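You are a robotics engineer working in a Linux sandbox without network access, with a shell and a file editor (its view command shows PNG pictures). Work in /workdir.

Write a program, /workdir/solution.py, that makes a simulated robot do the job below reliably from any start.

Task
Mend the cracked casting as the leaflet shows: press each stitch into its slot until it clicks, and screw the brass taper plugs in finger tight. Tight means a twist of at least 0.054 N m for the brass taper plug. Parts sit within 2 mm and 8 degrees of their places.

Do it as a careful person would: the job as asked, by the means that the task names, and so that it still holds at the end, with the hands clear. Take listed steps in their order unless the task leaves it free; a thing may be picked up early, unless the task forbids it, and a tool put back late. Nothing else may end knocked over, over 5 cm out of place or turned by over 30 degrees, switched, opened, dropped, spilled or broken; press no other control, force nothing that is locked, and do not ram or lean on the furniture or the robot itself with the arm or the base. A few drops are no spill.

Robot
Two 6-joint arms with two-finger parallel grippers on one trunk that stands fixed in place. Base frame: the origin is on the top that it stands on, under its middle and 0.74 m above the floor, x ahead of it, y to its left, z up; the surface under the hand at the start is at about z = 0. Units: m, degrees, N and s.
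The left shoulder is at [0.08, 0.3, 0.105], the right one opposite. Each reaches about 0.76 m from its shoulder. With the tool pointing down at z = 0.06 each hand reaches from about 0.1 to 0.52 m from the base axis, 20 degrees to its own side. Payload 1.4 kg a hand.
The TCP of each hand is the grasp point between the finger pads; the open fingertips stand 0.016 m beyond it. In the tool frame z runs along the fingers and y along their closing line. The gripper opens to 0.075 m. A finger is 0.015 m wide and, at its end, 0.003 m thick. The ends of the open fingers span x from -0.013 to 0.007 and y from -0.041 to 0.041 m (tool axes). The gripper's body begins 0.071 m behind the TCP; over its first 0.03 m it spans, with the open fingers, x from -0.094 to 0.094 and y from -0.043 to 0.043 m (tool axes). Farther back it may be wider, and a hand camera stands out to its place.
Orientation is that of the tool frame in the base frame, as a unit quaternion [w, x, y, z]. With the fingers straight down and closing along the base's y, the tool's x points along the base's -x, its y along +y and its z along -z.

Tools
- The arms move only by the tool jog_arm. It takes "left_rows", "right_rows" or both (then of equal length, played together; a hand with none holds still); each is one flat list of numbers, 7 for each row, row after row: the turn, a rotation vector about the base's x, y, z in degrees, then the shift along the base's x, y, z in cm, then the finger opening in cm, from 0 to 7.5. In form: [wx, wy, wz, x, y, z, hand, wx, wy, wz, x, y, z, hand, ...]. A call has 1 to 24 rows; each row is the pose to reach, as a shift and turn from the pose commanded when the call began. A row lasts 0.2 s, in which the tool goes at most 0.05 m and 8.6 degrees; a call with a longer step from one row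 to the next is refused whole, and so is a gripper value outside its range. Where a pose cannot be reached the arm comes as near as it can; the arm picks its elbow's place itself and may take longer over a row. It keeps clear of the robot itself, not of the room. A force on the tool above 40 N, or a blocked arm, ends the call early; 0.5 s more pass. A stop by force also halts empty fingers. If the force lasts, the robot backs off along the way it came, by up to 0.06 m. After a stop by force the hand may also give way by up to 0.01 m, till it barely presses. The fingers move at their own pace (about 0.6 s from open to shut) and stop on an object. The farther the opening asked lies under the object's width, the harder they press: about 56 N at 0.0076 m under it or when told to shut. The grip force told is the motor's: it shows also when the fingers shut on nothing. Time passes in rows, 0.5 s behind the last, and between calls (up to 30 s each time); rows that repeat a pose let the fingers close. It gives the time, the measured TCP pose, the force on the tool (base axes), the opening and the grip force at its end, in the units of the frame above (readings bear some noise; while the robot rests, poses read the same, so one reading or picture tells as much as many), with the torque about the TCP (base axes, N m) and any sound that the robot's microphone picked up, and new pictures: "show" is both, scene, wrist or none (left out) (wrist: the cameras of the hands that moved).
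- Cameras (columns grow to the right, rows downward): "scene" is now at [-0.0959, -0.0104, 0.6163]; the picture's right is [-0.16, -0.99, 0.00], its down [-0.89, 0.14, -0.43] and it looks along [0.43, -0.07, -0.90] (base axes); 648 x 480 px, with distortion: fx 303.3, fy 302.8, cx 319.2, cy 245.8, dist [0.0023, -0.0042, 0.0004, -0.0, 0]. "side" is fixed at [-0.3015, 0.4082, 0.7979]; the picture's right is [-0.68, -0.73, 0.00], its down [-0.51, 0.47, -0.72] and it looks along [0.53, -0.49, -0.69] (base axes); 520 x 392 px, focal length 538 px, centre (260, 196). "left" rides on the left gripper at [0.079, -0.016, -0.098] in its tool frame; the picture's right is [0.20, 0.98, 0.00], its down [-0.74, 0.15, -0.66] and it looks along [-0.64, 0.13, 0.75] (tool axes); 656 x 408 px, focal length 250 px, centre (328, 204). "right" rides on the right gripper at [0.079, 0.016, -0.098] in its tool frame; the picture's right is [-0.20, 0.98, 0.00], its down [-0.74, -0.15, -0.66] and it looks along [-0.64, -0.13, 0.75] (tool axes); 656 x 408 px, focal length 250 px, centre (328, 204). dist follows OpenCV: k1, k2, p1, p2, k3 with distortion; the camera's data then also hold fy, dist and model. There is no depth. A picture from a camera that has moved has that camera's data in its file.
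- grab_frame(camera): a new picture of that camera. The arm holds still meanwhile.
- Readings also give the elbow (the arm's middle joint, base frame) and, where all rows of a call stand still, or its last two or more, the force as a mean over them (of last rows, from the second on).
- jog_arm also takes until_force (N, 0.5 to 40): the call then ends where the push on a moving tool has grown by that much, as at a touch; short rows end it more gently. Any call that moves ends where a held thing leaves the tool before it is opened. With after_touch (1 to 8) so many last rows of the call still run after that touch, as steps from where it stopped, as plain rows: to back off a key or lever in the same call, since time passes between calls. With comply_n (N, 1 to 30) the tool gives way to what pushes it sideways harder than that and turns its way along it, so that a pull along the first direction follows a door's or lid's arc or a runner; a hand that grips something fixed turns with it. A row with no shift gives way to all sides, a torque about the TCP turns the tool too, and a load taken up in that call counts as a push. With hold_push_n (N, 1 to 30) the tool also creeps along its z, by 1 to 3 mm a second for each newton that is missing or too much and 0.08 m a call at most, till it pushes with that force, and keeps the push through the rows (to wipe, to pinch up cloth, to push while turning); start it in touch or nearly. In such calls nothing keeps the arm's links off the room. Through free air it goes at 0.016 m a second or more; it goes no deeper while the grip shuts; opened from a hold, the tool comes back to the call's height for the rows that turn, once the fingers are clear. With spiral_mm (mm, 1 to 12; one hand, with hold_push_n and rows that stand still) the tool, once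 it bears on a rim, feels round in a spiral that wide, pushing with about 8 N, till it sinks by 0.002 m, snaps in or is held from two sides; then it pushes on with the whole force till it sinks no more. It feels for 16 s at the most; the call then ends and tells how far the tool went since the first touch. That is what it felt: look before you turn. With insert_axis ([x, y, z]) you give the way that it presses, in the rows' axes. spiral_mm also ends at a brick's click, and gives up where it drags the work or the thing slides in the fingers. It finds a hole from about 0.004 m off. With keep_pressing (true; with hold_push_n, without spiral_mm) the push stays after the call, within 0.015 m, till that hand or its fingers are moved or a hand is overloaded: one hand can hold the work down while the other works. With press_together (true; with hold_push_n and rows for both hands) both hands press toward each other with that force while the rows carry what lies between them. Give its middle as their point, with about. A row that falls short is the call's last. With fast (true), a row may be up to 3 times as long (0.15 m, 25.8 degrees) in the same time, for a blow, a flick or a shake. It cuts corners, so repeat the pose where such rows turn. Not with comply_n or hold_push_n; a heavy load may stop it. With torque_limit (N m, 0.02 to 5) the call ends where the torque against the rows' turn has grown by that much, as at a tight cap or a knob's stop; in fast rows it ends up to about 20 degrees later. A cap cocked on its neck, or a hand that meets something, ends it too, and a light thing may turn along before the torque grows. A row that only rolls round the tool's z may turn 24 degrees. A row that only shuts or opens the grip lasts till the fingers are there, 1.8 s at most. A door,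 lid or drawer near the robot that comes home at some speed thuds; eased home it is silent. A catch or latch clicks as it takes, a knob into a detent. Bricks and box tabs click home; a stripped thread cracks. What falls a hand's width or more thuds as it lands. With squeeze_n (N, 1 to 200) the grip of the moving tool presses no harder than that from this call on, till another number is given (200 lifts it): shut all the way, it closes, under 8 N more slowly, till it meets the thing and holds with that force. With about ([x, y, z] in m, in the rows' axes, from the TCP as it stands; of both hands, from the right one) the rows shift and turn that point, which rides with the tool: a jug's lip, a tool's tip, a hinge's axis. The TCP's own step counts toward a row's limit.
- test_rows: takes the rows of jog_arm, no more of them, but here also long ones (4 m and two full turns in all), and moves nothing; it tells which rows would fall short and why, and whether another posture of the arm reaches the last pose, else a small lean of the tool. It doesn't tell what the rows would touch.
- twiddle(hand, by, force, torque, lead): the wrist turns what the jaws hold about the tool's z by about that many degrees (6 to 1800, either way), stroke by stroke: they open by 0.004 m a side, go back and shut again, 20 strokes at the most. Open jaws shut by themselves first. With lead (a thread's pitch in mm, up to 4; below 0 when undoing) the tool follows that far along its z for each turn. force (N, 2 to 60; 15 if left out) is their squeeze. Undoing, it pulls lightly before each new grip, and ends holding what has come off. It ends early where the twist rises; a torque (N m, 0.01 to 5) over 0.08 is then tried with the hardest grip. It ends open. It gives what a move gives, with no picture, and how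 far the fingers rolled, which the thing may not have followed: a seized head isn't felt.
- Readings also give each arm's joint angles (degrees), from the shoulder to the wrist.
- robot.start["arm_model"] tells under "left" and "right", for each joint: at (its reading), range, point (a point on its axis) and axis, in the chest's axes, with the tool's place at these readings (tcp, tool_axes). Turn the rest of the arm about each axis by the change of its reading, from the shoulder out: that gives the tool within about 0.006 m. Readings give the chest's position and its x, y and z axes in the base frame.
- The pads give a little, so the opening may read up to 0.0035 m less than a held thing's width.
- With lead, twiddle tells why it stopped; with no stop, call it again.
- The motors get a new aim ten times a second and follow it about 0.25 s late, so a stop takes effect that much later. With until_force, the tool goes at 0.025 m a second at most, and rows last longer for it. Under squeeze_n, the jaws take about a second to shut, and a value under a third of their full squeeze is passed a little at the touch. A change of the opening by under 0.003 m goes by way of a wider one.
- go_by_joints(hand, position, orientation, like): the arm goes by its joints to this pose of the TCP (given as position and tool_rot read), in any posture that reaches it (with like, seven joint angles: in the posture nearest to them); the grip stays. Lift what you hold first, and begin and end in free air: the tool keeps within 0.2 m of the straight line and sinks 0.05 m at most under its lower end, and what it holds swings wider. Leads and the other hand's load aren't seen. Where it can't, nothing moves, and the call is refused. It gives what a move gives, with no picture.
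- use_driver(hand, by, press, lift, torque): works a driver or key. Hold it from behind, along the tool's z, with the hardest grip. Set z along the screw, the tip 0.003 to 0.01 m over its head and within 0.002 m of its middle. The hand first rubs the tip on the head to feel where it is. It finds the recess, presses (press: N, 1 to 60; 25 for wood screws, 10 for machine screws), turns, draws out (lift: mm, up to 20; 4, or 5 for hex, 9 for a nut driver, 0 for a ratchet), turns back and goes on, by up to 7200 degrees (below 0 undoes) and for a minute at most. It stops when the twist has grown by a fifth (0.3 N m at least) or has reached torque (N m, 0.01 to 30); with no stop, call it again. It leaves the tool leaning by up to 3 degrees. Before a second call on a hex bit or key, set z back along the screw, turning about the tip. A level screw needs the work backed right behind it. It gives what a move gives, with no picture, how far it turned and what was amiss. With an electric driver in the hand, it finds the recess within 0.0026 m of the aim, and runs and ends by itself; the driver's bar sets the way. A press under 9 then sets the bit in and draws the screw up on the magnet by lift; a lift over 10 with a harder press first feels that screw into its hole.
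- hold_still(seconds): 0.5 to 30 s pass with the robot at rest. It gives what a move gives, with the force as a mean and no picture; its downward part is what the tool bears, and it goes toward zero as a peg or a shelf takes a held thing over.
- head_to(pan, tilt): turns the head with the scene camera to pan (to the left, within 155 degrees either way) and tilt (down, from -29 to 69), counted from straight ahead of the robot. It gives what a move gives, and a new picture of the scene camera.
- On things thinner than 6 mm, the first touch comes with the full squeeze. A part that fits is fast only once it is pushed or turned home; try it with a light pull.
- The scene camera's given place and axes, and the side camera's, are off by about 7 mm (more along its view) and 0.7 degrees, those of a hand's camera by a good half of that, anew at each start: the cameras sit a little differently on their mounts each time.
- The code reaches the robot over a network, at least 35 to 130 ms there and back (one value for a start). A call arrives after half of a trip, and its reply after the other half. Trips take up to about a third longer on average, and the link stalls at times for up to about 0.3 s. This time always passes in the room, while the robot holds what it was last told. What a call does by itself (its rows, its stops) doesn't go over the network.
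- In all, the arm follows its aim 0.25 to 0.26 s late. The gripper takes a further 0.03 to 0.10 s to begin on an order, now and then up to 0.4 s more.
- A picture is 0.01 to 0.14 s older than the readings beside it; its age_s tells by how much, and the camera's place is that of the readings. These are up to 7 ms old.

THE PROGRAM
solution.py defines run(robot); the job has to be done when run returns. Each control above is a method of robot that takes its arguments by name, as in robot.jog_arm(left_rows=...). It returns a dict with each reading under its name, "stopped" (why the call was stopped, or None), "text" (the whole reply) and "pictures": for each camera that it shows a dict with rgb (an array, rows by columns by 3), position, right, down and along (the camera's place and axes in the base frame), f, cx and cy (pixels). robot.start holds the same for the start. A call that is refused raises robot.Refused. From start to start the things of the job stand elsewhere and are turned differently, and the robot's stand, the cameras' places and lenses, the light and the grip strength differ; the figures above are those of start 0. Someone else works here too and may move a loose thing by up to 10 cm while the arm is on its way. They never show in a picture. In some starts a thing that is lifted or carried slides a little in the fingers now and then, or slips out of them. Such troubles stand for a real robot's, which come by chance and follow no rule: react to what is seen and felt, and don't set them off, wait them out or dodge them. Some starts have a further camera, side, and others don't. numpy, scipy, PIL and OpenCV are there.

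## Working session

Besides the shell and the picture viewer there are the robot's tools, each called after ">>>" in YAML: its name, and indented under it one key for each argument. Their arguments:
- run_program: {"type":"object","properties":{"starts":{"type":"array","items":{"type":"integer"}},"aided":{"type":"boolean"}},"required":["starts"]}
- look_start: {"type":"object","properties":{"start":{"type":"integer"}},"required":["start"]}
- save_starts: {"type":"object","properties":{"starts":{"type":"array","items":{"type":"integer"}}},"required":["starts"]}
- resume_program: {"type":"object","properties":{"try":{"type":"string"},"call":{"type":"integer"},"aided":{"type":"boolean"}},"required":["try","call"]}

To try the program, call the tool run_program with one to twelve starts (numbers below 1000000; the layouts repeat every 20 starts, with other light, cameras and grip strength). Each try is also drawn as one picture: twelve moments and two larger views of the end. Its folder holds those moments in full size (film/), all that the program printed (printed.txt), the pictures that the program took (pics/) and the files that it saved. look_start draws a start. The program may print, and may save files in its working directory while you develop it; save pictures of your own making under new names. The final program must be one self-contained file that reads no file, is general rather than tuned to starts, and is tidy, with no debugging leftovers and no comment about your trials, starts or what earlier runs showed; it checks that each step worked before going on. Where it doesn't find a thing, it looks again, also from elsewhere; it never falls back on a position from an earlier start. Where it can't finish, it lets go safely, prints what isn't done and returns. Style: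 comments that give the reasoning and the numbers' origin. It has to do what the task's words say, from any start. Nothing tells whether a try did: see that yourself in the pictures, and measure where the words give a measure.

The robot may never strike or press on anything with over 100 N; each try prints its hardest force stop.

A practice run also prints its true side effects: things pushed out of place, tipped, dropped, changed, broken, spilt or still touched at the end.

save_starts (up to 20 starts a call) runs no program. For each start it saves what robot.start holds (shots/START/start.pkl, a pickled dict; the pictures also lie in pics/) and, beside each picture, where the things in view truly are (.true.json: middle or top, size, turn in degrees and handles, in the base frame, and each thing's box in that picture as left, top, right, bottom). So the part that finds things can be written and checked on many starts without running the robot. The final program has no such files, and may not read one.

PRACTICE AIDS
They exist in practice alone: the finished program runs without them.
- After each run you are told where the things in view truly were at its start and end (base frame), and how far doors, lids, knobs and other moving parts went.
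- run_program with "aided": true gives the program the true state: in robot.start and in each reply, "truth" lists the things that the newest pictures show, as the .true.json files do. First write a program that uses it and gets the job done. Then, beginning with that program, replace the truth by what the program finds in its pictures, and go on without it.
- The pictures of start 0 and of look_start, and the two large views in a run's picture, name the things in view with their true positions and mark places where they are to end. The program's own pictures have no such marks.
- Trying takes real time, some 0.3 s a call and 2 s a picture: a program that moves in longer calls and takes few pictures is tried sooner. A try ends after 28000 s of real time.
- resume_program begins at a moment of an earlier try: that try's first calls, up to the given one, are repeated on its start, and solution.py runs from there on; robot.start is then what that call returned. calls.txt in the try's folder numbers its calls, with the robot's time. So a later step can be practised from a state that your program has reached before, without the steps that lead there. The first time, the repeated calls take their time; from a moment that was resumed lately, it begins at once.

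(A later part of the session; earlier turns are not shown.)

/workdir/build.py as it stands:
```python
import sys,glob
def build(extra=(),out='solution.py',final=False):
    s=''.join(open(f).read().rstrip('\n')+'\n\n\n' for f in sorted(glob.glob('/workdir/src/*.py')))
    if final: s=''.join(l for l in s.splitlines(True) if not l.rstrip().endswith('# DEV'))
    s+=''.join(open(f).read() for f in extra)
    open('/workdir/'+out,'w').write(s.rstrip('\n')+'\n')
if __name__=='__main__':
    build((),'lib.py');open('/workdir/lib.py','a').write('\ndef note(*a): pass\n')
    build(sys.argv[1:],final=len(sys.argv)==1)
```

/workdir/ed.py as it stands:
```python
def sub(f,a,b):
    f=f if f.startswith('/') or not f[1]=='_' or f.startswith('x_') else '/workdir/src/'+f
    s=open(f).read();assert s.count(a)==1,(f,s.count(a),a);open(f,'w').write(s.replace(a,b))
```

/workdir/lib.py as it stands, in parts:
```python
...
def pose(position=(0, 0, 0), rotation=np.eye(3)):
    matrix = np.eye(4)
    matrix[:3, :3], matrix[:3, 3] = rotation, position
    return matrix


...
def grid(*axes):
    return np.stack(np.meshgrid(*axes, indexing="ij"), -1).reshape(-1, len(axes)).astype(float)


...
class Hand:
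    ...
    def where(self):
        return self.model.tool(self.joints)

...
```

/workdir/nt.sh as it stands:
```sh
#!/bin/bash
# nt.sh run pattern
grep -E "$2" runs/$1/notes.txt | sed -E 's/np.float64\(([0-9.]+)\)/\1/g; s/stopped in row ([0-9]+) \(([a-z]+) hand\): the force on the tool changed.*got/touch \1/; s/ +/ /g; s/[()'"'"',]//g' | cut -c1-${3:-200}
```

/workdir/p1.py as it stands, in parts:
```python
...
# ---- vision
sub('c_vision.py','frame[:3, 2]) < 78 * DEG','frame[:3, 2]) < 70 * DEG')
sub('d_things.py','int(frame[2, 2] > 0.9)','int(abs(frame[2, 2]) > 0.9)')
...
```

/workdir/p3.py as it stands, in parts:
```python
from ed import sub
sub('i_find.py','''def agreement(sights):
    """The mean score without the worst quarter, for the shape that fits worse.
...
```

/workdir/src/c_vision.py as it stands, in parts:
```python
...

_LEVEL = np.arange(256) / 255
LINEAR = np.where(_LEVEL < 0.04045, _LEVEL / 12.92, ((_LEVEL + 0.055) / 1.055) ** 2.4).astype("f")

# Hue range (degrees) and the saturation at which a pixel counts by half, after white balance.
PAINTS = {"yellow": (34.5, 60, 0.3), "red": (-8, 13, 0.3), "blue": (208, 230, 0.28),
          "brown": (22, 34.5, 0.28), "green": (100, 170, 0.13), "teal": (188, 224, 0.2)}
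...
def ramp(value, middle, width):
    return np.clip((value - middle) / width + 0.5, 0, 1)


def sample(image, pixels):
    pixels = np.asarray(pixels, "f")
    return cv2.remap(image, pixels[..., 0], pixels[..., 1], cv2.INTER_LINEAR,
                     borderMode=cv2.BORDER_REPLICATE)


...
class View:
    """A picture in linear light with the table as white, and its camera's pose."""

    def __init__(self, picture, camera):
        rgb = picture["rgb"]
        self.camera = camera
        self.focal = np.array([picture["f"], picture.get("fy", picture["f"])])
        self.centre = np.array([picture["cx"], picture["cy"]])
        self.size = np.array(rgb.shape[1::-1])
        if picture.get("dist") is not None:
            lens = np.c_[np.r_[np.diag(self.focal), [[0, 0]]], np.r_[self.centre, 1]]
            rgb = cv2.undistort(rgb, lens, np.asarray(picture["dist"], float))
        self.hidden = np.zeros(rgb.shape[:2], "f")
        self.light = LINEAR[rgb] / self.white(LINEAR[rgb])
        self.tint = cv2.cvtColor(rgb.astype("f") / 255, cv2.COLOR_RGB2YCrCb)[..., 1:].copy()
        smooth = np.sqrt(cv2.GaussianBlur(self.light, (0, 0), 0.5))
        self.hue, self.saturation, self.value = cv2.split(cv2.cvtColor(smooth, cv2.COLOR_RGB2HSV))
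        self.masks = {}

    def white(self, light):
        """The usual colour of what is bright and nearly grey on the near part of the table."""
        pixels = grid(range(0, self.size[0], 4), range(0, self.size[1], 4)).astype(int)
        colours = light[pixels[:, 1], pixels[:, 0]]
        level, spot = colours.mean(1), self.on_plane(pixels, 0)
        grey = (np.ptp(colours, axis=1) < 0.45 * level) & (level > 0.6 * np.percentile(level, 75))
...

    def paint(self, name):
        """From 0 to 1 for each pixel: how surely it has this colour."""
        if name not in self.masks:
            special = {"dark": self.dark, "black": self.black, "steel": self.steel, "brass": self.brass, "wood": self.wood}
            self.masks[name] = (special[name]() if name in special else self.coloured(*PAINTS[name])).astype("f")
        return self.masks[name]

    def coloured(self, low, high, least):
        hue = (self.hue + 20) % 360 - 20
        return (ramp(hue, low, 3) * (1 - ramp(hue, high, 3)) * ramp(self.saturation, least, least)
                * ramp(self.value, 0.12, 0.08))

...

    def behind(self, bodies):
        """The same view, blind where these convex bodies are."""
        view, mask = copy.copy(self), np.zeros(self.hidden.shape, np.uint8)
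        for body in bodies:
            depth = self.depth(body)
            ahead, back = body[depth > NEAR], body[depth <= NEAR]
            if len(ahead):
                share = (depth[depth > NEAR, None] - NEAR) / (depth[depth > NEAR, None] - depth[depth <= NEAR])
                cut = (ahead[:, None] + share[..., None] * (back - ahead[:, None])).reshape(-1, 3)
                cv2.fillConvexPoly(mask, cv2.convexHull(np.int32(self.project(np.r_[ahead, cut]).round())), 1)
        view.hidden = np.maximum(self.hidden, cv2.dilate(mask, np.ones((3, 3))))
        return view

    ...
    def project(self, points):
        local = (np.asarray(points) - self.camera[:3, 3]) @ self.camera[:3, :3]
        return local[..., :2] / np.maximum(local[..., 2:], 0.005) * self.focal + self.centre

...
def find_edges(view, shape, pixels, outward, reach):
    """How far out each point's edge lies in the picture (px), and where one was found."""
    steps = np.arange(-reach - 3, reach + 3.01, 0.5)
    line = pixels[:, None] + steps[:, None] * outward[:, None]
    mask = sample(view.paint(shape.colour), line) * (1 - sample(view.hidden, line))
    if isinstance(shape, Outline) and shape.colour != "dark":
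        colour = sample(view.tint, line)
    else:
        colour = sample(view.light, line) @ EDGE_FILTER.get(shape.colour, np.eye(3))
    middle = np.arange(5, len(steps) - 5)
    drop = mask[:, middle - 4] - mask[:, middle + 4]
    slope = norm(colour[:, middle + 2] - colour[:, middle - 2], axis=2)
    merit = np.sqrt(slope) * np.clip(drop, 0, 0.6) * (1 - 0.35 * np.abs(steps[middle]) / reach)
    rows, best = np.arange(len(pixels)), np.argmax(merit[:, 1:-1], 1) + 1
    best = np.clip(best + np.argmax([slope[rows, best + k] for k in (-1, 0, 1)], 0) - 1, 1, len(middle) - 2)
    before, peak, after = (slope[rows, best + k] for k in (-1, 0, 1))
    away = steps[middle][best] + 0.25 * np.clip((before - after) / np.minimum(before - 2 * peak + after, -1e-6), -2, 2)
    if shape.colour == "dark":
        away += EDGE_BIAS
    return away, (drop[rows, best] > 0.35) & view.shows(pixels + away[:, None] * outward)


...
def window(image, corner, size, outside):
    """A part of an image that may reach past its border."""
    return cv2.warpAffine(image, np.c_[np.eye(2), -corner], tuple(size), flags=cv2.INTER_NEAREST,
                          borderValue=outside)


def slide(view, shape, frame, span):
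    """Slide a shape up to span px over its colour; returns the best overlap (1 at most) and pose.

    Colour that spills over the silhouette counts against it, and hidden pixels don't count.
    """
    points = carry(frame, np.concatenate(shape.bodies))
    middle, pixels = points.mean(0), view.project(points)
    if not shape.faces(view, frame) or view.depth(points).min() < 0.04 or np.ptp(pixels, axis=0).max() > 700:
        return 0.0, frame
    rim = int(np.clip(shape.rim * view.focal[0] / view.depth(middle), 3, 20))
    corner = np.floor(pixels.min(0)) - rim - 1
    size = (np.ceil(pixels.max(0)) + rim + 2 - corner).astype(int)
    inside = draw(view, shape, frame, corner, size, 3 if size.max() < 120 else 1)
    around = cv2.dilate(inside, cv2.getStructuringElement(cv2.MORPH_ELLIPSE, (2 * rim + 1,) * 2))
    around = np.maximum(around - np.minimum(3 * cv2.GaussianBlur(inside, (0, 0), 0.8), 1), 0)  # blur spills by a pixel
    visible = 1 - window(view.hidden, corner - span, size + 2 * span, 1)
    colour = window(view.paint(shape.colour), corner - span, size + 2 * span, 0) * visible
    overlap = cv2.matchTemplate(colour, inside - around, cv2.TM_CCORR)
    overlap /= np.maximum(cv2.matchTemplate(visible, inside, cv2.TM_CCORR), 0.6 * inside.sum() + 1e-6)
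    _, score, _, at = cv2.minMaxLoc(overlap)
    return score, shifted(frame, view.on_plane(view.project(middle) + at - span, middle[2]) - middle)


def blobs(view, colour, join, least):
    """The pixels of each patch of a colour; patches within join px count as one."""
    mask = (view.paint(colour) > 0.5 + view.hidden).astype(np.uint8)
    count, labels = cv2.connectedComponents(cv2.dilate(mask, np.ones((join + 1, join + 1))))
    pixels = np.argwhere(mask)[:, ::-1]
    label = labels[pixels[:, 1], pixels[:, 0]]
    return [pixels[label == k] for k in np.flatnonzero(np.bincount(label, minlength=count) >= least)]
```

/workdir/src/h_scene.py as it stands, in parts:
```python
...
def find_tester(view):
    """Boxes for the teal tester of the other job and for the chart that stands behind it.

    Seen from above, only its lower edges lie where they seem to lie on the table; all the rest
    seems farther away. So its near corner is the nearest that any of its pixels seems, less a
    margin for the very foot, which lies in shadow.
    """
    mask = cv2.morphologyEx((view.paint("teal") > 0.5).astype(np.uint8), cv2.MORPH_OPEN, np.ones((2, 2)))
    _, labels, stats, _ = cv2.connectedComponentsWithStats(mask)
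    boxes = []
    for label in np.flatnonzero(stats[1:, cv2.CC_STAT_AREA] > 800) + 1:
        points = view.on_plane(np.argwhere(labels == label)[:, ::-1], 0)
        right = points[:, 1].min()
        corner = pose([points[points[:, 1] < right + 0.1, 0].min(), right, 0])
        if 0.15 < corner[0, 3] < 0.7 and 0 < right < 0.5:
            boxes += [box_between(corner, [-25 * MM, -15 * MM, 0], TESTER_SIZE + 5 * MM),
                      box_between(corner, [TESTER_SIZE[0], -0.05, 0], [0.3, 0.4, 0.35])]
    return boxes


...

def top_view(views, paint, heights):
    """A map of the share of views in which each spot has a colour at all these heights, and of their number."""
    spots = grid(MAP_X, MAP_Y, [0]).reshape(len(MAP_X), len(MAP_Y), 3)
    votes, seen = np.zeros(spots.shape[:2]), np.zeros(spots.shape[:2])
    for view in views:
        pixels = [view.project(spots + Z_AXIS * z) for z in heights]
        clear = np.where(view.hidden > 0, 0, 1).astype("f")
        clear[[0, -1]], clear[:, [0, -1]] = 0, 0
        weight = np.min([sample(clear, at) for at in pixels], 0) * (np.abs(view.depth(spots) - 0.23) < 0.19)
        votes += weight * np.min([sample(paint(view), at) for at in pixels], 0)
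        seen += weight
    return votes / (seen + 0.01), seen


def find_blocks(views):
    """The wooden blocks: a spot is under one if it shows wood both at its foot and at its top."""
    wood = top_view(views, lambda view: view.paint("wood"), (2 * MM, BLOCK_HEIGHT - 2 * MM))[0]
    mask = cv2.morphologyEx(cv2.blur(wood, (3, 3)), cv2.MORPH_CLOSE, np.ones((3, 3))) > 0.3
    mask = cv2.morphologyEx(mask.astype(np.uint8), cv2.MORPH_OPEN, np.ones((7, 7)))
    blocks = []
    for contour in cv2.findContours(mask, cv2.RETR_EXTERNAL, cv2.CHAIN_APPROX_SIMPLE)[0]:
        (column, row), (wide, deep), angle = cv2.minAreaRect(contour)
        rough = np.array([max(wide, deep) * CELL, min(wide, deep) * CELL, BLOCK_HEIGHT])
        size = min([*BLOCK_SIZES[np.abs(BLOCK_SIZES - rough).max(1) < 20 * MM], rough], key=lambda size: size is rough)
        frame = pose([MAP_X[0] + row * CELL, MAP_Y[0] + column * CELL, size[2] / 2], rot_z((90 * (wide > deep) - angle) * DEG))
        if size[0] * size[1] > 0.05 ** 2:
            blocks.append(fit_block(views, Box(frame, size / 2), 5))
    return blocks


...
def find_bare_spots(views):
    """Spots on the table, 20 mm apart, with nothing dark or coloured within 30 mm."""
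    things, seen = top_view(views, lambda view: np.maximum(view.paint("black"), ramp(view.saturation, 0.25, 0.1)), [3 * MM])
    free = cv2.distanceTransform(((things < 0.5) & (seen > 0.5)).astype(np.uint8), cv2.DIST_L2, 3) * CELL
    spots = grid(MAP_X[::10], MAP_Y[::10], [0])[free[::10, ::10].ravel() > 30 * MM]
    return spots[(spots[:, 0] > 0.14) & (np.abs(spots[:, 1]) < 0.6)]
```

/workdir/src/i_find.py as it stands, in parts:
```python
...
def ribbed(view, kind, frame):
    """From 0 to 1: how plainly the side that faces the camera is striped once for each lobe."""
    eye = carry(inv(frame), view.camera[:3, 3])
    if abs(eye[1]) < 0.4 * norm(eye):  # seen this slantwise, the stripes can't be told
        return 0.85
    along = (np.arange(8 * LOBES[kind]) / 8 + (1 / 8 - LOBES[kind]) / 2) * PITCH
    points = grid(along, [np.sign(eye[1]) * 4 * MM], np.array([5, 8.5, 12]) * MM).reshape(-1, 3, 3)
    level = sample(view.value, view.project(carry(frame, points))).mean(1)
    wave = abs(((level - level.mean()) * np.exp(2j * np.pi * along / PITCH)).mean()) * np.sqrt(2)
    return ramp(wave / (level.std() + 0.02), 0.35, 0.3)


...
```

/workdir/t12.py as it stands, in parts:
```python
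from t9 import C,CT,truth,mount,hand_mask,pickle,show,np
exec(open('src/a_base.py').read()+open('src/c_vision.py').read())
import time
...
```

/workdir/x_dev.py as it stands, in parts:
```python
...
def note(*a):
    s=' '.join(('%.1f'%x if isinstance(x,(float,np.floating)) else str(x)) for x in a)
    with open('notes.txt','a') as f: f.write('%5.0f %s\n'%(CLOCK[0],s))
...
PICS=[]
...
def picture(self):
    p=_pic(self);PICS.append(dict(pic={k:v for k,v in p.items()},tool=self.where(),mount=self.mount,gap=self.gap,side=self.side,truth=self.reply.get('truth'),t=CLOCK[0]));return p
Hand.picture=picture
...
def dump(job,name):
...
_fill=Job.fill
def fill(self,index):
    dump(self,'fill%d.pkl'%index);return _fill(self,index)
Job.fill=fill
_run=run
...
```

>>> run_program:
  starts: [40,42,43,44,45,48,50,51,52,54,58,59]
  aided: true

```text
start 40: the simulator could not run this start; take another

start 42: the simulator could not run this start; take another

start 43: the simulator could not run this start; take another

start 44: the simulator could not run this start; take another

start 45: the simulator could not run this start; take another

start 48: the simulator could not run this start; take another

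start 50: the simulator could not run this start; take another

start 51: the simulator could not run this start; take another

start 52: the simulator could not run this start; take another

start 54: the simulator could not run this start; take another

start 58: the simulator could not run this start; take another

start 59: the simulator could not run this start; take another
```

```bash
cd /workdir; ls runs | tail -14; ls runs/034_start40 2>/dev/null; for r in runs/034_*; do echo $r $(tail -1 $r/notes.txt 2>/dev/null | cut -c1-100); done; df -h /workdir | tail -1; du -sh runs; free -m
```

```text
032_start23
033_start20
034_start40
034_start42
034_start43
034_start44
034_start45
034_start48
034_start50
034_start51
034_start52
034_start54
034_start58
034_start59
fill0.pkl
notes.txt
pics
printed.txt
solution.py
runs/034_start40 292 LANDED 0 lead [-1.7 -0. -0. -0. 0. 0.1] at [ 0.2 1. -1. 0.2 -0.5 0.1] tips 11.1
runs/034_start42 248 refind medium ['0.98', '0.94', '0.67'] [-1.3 -0.4 0.4 -0. -0.2 0.2] | me [222.8 152.7 8.9
runs/034_start43 255 refind medium ['0.98', '0.73', '0.62'] [ 0.9 -0.8 -0. -0. -0.1 -0.2] | me [125.1 109. 8.5
runs/034_start44 202 gripped 9.0 | me [172.4 -62.7 8.5] true [173. -69. 9.] y-7 t0
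runs/034_start45 329 LANDED 0 lead [-0. -1.2 -0. -0. 0. -0. ] at [ 1.9 -1.1 0.1 0.2 -0.4 -0.2] tips 7.9
runs/034_start48 307 watch [ 5.1 -0. -25.5 -0. -0.1 -0. ] True | me [ 347.8 -227.2 32.5] true [ 347. -234.
runs/034_start50 244 casting right 98 97 [-0.6 -0.6 -1.7 -0.2 -0.2 0.1]
runs/034_start51 248 casting right 251 253 [ 0.3 0.1 -0.9 0.1 -0.1 -0. ]
runs/034_start52 250 casting right 236 251 [-0. 0.5 -0.7 -0.1 -0. 0.1]
runs/034_start54 246 refind medium ['0.96', '0.59', '0.74'] [ 0.5 -0.1 -0.4 0.1 -0.3 0.2] | me [267.6 19.7 8.1
runs/034_start58 249 MOVE 0 long right insert 8.0 [349.1 201.1 25.5 36.5 -27.9 100.3] [266.1 -82.9 49.6 0.1 -4
runs/034_start59 252 watch [ 5.4 -0.2 -23.9 0. -0. -0.5] True | me [ 240.7 -237.5 32.5] true [ 247. -235.
/dev/vda        252G  3.9G   78G   5% /
1.9G	runs
               total        used        free      shared  buff/cache   available
Mem:            3984         335        3697          13         151        3649
Swap:              0           0           0
```

```bash
cd /workdir && for r in runs/034_*; do echo $r $(stat -c %y $r/solution.py | cut -c12-19) $(stat -c %y $r/notes.txt | cut -c12-19) $(ls $r/pics | wc -l) $(cat $r/printed.txt | tail -2 | cut -c1-150); done; ls -l --time-style=full-iso runs/034_start45/pics | awk '{print $7,$9}' | grep png | cut -c1-8,19- | tr '\n' ' '; echo; ls -l --time-style=full-iso runs/025_start9/pics | awk '{print $7,$9}' | grep png | cut -c1-8,19- | awk 'NR%10==1' | tr '\n' ' '; uptime; ps aux --sort=-%cpu | head -5
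```

```text
runs/034_start40 18:14:12 19:36:55 84
runs/034_start42 18:14:45 19:36:55 86
runs/034_start43 18:13:39 19:36:55 90 Place 1: the long part is not where it was; trying again.
runs/034_start44 18:13:38 18:20:46 70
runs/034_start45 18:13:38 19:36:55 94 Place 2: the medium part is not where it was; trying again.
runs/034_start48 18:13:39 19:36:55 90
runs/034_start50 18:14:47 19:28:55 88
runs/034_start51 18:14:42 19:36:54 86
runs/034_start52 18:14:12 19:36:54 94
runs/034_start54 18:14:44 19:36:55 82
runs/034_start58 18:14:12 19:37:00 92
runs/034_start59 18:14:12 19:36:55 82
00:00:00 000_left.png 00:00:00 000_right.png 00:00:00 000_scene.png 00:00:00 000_side.png 00:00:00 006_scene.png 00:00:00 007_scene.png 00:00:00 011_right.png 00:00:00 013_right.png 00:00:00 015_right.png 00:00:00 019_right.png 00:00:00 023_right.png 00:00:00 028_right.png 00:00:00 032_right.png 00:00:00 035_right.png 00:00:00 045_left.png 00:00:00 048_left.png 00:00:00 050_left.png 00:00:00 054_left.png 00:00:00 060_left.png 00:00:00 065_left.png 00:00:00 068_left.png 00:00:00 071_left.png 00:00:00 074_left.png 00:00:00 078_left.png 00:00:00 088_right.png 00:00:00 090_right.png 00:00:00 093_right.png 00:00:00 095_right.png 00:00:00 099_right.png 00:00:00 101_right.png 00:00:00 105_right.png 00:00:00 108_right.png 00:00:00 115_left.png 00:00:00 124_right.png 00:00:00 134_right.png 00:00:00 140_right.png 00:00:00 146_right.png 00:00:00 151_right.png 00:00:00 160_right.png 00:00:00 164_right.png 00:00:00 167_right.png 00:00:00 172_right.png 00:00:00 174_right.png 00:00:00 178_right.png 00:00:00 189_right.png 00:00:00 194_right.png 00:00:00 203_right.png 
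00:00:00 000_left.png 00:00:00 023_right.png 00:00:00 064_left.png 00:00:00 1018_right.png 00:00:00 162_right.png 00:00:00 235_right.png 00:00:00 285_right.png 00:00:00 396_right.png 00:00:00 553_right.png 00:00:00 704_right.png 00:00:00 827_right.png 00:00:00 930_right.png  19:37:26 up 10:54,  0 users,  load average: 14.23, 20.98, 22.50
USER       PID %CPU %MEM    VSZ   RSS TTY      STAT START   TIME COMMAND
agent     8270  6.2  0.0   5812  3104 ?        S    19:37   0:00 bash /dev/fd/3
root        51  2.0  0.0      0     0 ?        S    08:42  13:22 [kswapd0]
root         1  0.3  0.3  66168 14012 ?        S<Ll 08:42   2:18 /process_api --firecracker-init --addr 0.0.0.0:2024 --max-ws-buffer-size 32768 --block-local-connections --log-vsock-port 5002 --control-vsock-port 5001 --listen-vsock-port 2024 --tcp-readiness-only --auth-required
```

```bash
cd /workdir && python3 - <<'E'
from ed import sub
s=open('src/c_vision.py').read()
a=s.index('    def paint(self, name):');b=s.index('    def behind(self, bodies):')
s=s[:a]+s[b:]
open('src/c_vision.py','w').write(s)
sub('c_vision.py','''_LEVEL = np.arange(256) / 255
LINEAR = np.where(_LEVEL < 0.04045, _LEVEL / 12.92, ((_LEVEL + 0.055) / 1.055) ** 2.4).astype("f")
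''','''# Images are kept in 8 bits, to save memory. These tables give their levels as shares and as linear light.
SHARES = np.linspace(0, 1, 256, dtype="f")
LINEAR = np.where(SHARES < 0.04045, SHARES / 12.92, ((SHARES + 0.055) / 1.055) ** 2.4).astype("f")
''')
sub('c_vision.py','''def sample(image, pixels):
    pixels = np.asarray(pixels, "f")
    return cv2.remap(image, pixels[..., 0], pixels[..., 1], cv2.INTER_LINEAR,
                     borderMode=cv2.BORDER_REPLICATE)
''','''def sample(image, pixels, table=SHARES):
    """An image's values between its pixels."""
    flat, last = pixels.reshape(-1, 2), np.array(image.shape[1::-1]) - 1
    low, high = (end.clip(0, last).astype(int) for end in (flat.min(0), flat.max(0)))
    patch, at = cv2.LUT(image[low[1]:high[1] + 2, low[0]:high[0] + 2], table), np.float32(pixels - low)
    return cv2.remap(patch, at[..., 0], at[..., 1], cv2.INTER_LINEAR, borderMode=cv2.BORDER_REPLICATE)


def paint_masks(light):
    """For each colour, how surely each pixel has it; and under "shade", half the pixel's brightness."""
    hue, saturation, value = cv2.split(cv2.cvtColor(np.sqrt(cv2.GaussianBlur(light, (0, 0), 0.5)), cv2.COLOR_RGB2HSV))
    hue = (hue + 20) % 360 - 20
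    masks = {name: ramp(hue, low, 3) * (1 - ramp(hue, high, 3)) * ramp(saturation, least, least) * ramp(value, 0.12, 0.08)
             for name, (low, high, least) in PAINTS.items()}

    def closed(image, size):
        return cv2.morphologyEx(image, cv2.MORPH_CLOSE, np.ones((size, size)))

    masks["shade"], masks["black"] = value / 2, 1 - ramp(value, 0.5, 0.3)
    masks["dark"] = 1 - ramp(value / (closed(value, 41) + 0.01), 0.65, 0.3)
    masks["not table"] = np.maximum(masks["black"], ramp(saturation, 0.25, 0.1))

    # Brass that mirrors wood takes on its hue, but more saturated; yellow plastic is bright as well.
    brown, vivid = masks.pop("brown"), ramp(saturation, 0.64, 0.06)
    plastic = ramp(saturation, 0.62, 0.06) * ramp(value, 0.85, 0.1) * ramp(hue, 42, 2)
    brass = np.maximum(masks["yellow"], brown * vivid) * (1 - plastic)
    glint = closed(brass, 9) * ramp(value, 1.15, 0.1) * (1 - plastic)
    masks["wood"], masks["brass"] = brown * (1 - vivid), np.maximum(brass, glint)

    # Bare steel is striped lighter and darker than what it lies on, but neither black nor coloured.
    around = cv2.medianBlur(np.uint8(value.clip(0, 1.25) * 200), 61) / np.float32(200)
    grey = 1 - ramp(saturation, 0.3, 0.1) * ramp(value, 0.45, 0.1)
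    stripes = ramp(np.abs(value / (around + 0.01) - 1), 0.15, 0.1) * cv2.erode(grey, np.ones((3, 3)))
    black = cv2.morphologyEx(1 - ramp(value, 0.35, 0.1), cv2.MORPH_OPEN, np.ones((3, 3)))
    masks["steel"] = closed(stripes, 5) * grey * (1 - black)
    return {name: cv2.convertScaleAbs(mask, alpha=255) for name, mask in masks.items()}
''')
sub('c_vision.py','''    """A picture in linear light with the table as white, and its camera's pose."""''','''    """A picture with the table as white, what colours it has where, and its camera's pose."""''')
sub('c_vision.py','''        self.hidden = np.zeros(rgb.shape[:2], "f")
        self.light = LINEAR[rgb] / self.white(LINEAR[rgb])
        self.tint = cv2.cvtColor(rgb.astype("f") / 255, cv2.COLOR_RGB2YCrCb)[..., 1:].copy()
        smooth = np.sqrt(cv2.GaussianBlur(self.light, (0, 0), 0.5))
        self.hue, self.saturation, self.value = cv2.split(cv2.cvtColor(smooth, cv2.COLOR_RGB2HSV))
        self.masks = {}

    def white(self, light):
        """The usual colour of what is bright and nearly grey on the near part of the table."""
        pixels = grid(range(0, self.size[0], 4), range(0, self.size[1], 4)).astype(int)
        colours = light[pixels[:, 1], pixels[:, 0]]
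''','''        self.rgb, self.hidden = np.ascontiguousarray(rgb), np.zeros(rgb.shape[:2], np.uint8)
        self.white = self.table_colour()
        self.masks = paint_masks(cv2.LUT(self.rgb, LINEAR) / self.white)

    def table_colour(self):
        """The usual colour of what is bright and nearly grey on the near part of the table."""
        pixels = grid(range(0, self.size[0], 4), range(0, self.size[1], 4)).astype(int)
        colours = LINEAR[self.rgb[pixels[:, 1], pixels[:, 0]]]
''')
sub('c_vision.py','''cv2.convexHull(np.int32(self.project(np.r_[ahead, cut]).round())), 1)''','''cv2.convexHull(np.int32(self.project(np.r_[ahead, cut]).round())), 255)''')
sub('c_vision.py','''    mask = sample(view.paint(shape.colour), line) * (1 - sample(view.hidden, line))
''','''    mask = sample(view.masks[shape.colour], line) * (1 - sample(view.hidden, line))
''')
sub('c_vision.py','''        colour = sample(view.tint, line)
''','''        colour = cv2.cvtColor(sample(view.rgb, line), cv2.COLOR_RGB2YCrCb)[..., 1:]
''')
sub('c_vision.py','''        colour = sample(view.light, line) @ EDGE''','''        colour = sample(view.rgb, line, LINEAR) / view.white @ EDGE''')
sub('c_vision.py','''    """A part of an image that may reach past its border."""
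    return cv2.warpAffine(image, np.c_[np.eye(2), -corner], tuple(size), flags=cv2.INTER_NEAREST,
                          borderValue=outside)
''','''    """The shares in a part of an image that may reach past its border."""
    part = cv2.warpAffine(image, np.c_[np.eye(2), -corner], tuple(size), flags=cv2.INTER_NEAREST, borderValue=outside)
    return cv2.LUT(part, SHARES)
''')
sub('c_vision.py','size + 2 * span, 1)','size + 2 * span, 255)')
sub('c_vision.py','window(view.paint(shape.colour),','window(view.masks[shape.colour],')
sub('c_vision.py','''    mask = (view.paint(colour) > 0.5 + view.hidden).astype(np.uint8)''','''    mask = np.uint8((view.masks[colour] > 127) & (view.hidden == 0))''')
sub('h_scene.py','(view.paint("teal") > 0.5).astype(np.uint8)','np.uint8(view.masks["teal"] > 127)')
sub('h_scene.py','def top_view(views, paint, heights):','def top_view(views, colour, heights):')
sub('h_scene.py','clear = np.where(view.hidden > 0, 0, 1).astype("f")','clear = 255 - view.hidden')
sub('h_scene.py','sample(paint(view), at)','sample(view.masks[colour], at)')
sub('h_scene.py','lambda view: view.paint("wood")','"wood"')
sub('h_scene.py','lambda view: np.maximum(view.paint("black"), ramp(view.saturation, 0.25, 0.1))','"not table"')
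sub('i_find.py','sample(view.value, ','sample(view.masks["shade"], ')
sub('i_find.py','(level.std() + 0.02)','(level.std() + 0.01)')
sub('x_dev.py',"pic={k:v for k,v in p.items()},tool=self.where(),mount=self.mount,gap=self.gap,side=self.side,truth=self.reply.get('truth')","pic={k:v for k,v in p.items() if k!='rgb'},tool=self.where(),mount=self.mount,gap=self.gap,side=self.side,truth=self.reply.get('truth')")
sub('x_dev.py',"def fill(self,index):\n","def fill(self,index):\n    import resource;note('RSS',resource.getrusage(resource.RUSAGE_SELF).ru_maxrss//1024,time.strftime('%H:%M:%S'),time.process_time());pickle.dump(PICS,open('pics.pkl','wb'))\n")
E
python3 build.py x_dev.py; python3 t50.py 026_start30; python3 t50.py 026_start38
```

```text
imports 90
views 12 181 0.30999112129211426
blocks 191 1.1644151210784912
parts 191 5.7752954959869385
[np.float64(0.845), np.float64(0.823), np.float64(0.814), np.float64(0.805), np.float64(0.8), np.float64(0.773), np.float64(0.762), np.float64(0.758), np.float64(0.681), np.float64(0.534)] [array([230.3334,  82.072 ]), array([ 244.6896, -407.9673])] 337
:	  135144 kB
imports 90
views 32 271 0.8223145008087158
blocks 281 3.0881290435791016
parts 283 19.03236484527588
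[np.float64(0.87), np.float64(0.87), np.float64(0.863), np.float64(0.839), np.float64(0.838), np.float64(0.831), np.float64(0.832), np.float64(0.814), np.float64(0.775), np.float64(0.587)] [array([300.0508,  82.1266]), array([ 297.1498, -417.8092])] 406
:	  229716 kB
```

```bash
cd /workdir && for s in 43 45 50 58; do echo == $s; ./nt.sh 034_start$s "MOVE|drag|WITHDRAW|TROUBLE|FAILED|survey|refind|put down|LANDED|pressed" 210 | sed 's/array//g'; done
```

```text
== 43
 162 survey 12 [long 0.85 [324.6 268.2 8.5] short 0.85 [189.  58.4 8.5] medium 0.82 [124.2 109.7 8.5] plug 0.81 [125.6 -16.2 18. ] short 0.8 [347.  174.9 8.5] medium 0.79 [136.1 19
 162 MOVE 0 long left insert 8.0 [328.3 265.1 25.3 0. -0. -39.9] [245.5 12. 49.3 -0. 0. -0.3]
 169 refind long [0.04 0.00 0.00] [-10.6 -2.5 -0. 0. 0. 0. ] | me [314.1 265.7 8.5] true [401. 267. 9.] y-132 t0
 169 TROUBLE the long part is not where it was
 188 survey 4 [long 0.83 [399.9 261.6 8.5]]
 188 MOVE 0 long left insert 8.0 [403.4 258.4 25.3 0. 0. -42.4] [245.5 12. 49.3 -0. 0. -0.3]
 195 refind long [1.00 0.82 0.69] [-0.4 0.3 -0.7 -0. -0.2 0.1] | me [399.5 261.9 7.8] true [401. 267. 9.] y-132 t0
 223 LANDED 0 lead [-2.7 0.7 -0. -0. -0. -0.2] at [-2.7 -1.4 0.1 0.2 0.4 -0.4] tips 8.8
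 231 LANDED 1 lead [-0.8 1.7 -0. -0. -0. 0.1] at [-0. 0.1 -6.3 0.1 0.3 -0. ] tips 8.8
 240 pressed 14 [ 0. -0.4 -0.8 0.4 -0. -0. ]
 242 MOVE 1 medium left set down 8.0 [124.9 105. 25.3 0. -0. -82.1] [ 345.9 87.6 25.3 -0. -0. -150. ]
 255 refind medium [0.98 0.73 0.62] [ 0.9 -0.8 -0. -0. -0.1 -0.2] | me [125.1 109. 8.5] true [127. 114. 9.] y8 t0
== 45
 162 survey 12 [long 0.84 [386.2 117.8 8.5] plug 0.81 [ 415.5 -194.5 18. ] short 0.81 [257.  209.9 8.5] plug 0.8 [ 196.7 -422.8 18. ] short 0.78 [355.9 181.3 8.5] plug 0.78 [ 236.1
 162 MOVE 0 long right insert 8.0 [381.9 107.1 26.2 18. -26.3 67.1] [285.2 -91.7 50.2 0.2 -30. 1. ]
 182 refind long [0.94 0.90 0.68] [-0.6 -2.1 0.1 -0.1 0.3 -0.3] | me [385.6 115.8 8.6] true [387. 125. 9.] y158 t0
 212 LANDED 0 lead [ 0.3 1.6 -0. 0. 0. -0.1] at [ 0. 0.5 -6.8 0.1 0.1 -0.1] tips 9.2
 220 pressed 14 [ 0.8 -0.4 -0.1 0.1 -0.8 0.1]
 223 MOVE 1 medium right insert 8.0 [398. 18.7 25.3 0. -0. 102.6] [ 283.2 -133.7 49.3 -0.1 -0. 1. ]
 229 refind medium [0.04 0.00 0.00] [ 7.7 -9.2 0. 0. 0. 0. ] | me [402.1 25.4 8.5] true [305. 28. 9.] y-171 t0
 229 TROUBLE the medium part is not where it was
 248 survey 4 [medium 0.79 [305.8 19.4 8.5]]
 248 MOVE 1 medium right insert 8.0 [306.8 13.7 25.3 0. 0. 100.1] [ 293.7 -133.6 49.3 -0.1 -0. 1. ]
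 257 refind medium [0.95 0.91 0.73] [ 0.3 -0.1 -0.9 0.1 -0.2 -0.1] | me [306.1 19.3 7.6] true [305. 28. 9.] y-171 t0
 329 LANDED 0 lead [-0. -1.2 -0. -0. 0. -0. ] at [ 1.9 -1.1 0.1 0.2 -0.4 -0.2] tips 7.9
== 50
 149 survey 12 [short 0.87 [ 126.8 -160.4 8.5] short 0.83 [134.2 -24.1 8.5] plug 0.82 [ 135.7 -335.6 18. ] plug 0.82 [ 211.3 -560.7 18. ] long 0.81 [ 124.3 -101.2 8.5] medium 0.81 
 185 survey 16 [short 0.88 [ 126.8 -160.4 8.5] short 0.84 [134.2 -24.1 8.5] plug 0.82 [ 135.7 -335.6 18. ] plug 0.82 [ 211.3 -560.7 18. ] long 0.81 [ 124.3 -101.2 8.5] medium 0.81 
 213 survey 20 [short 0.88 [ 126.8 -160.4 8.5] short 0.85 [134.1 -24.  8.5] plug 0.82 [ 135.7 -335.6 18. ] plug 0.82 [ 211.3 -560.7 18. ] medium 0.82 [337.6 82.2 8.5] long 0.8 [ 12
== 58
 160 survey 12 [plug 0.83 [ 188.4 -230.2 18. ] plug 0.79 [ 397.7 -464.6 18. ] plug 0.79 [ 217.4 -431.9 18. ] plug 0.78 [ 204.5 -491.6 18. ] long 0.78 [341.8 223.4 8.5] plug 0.78 [ 
 192 survey 16 [plug 0.84 [ 188.5 -230.2 18. ] plug 0.79 [ 397.7 -464.6 18. ] plug 0.79 [ 217.4 -431.9 18. ] short 0.79 [291.6 201.8 8.5] plug 0.78 [ 204.5 -491.6 18. ] plug 0.78 [
 212 survey 20 [plug 0.84 [ 188.5 -230.2 18. ] short 0.81 [291.2 204.1 8.5] long 0.8 [342.9 224.  8.5] plug 0.79 [ 397.7 -464.6 18. ] plug 0.79 [ 217.4 -431.9 18. ] plug 0.78 [ 204
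 249 survey 24 [plug 0.85 [ 188.4 -230.2 18. ] plug 0.82 [ 206.3 -491.4 18. ] short 0.81 [291.2 204.1 8.5] plug 0.8 [ 218.5 -432.  18. ] long 0.8 [342.9 224.  8.5] plug 0.79 [ 397.
 249 MOVE 0 long right insert 8.0 [349.1 201.1 25.5 36.5 -27.9 100.3] [266.1 -82.9 49.6 0.1 -40. 0.2]
```

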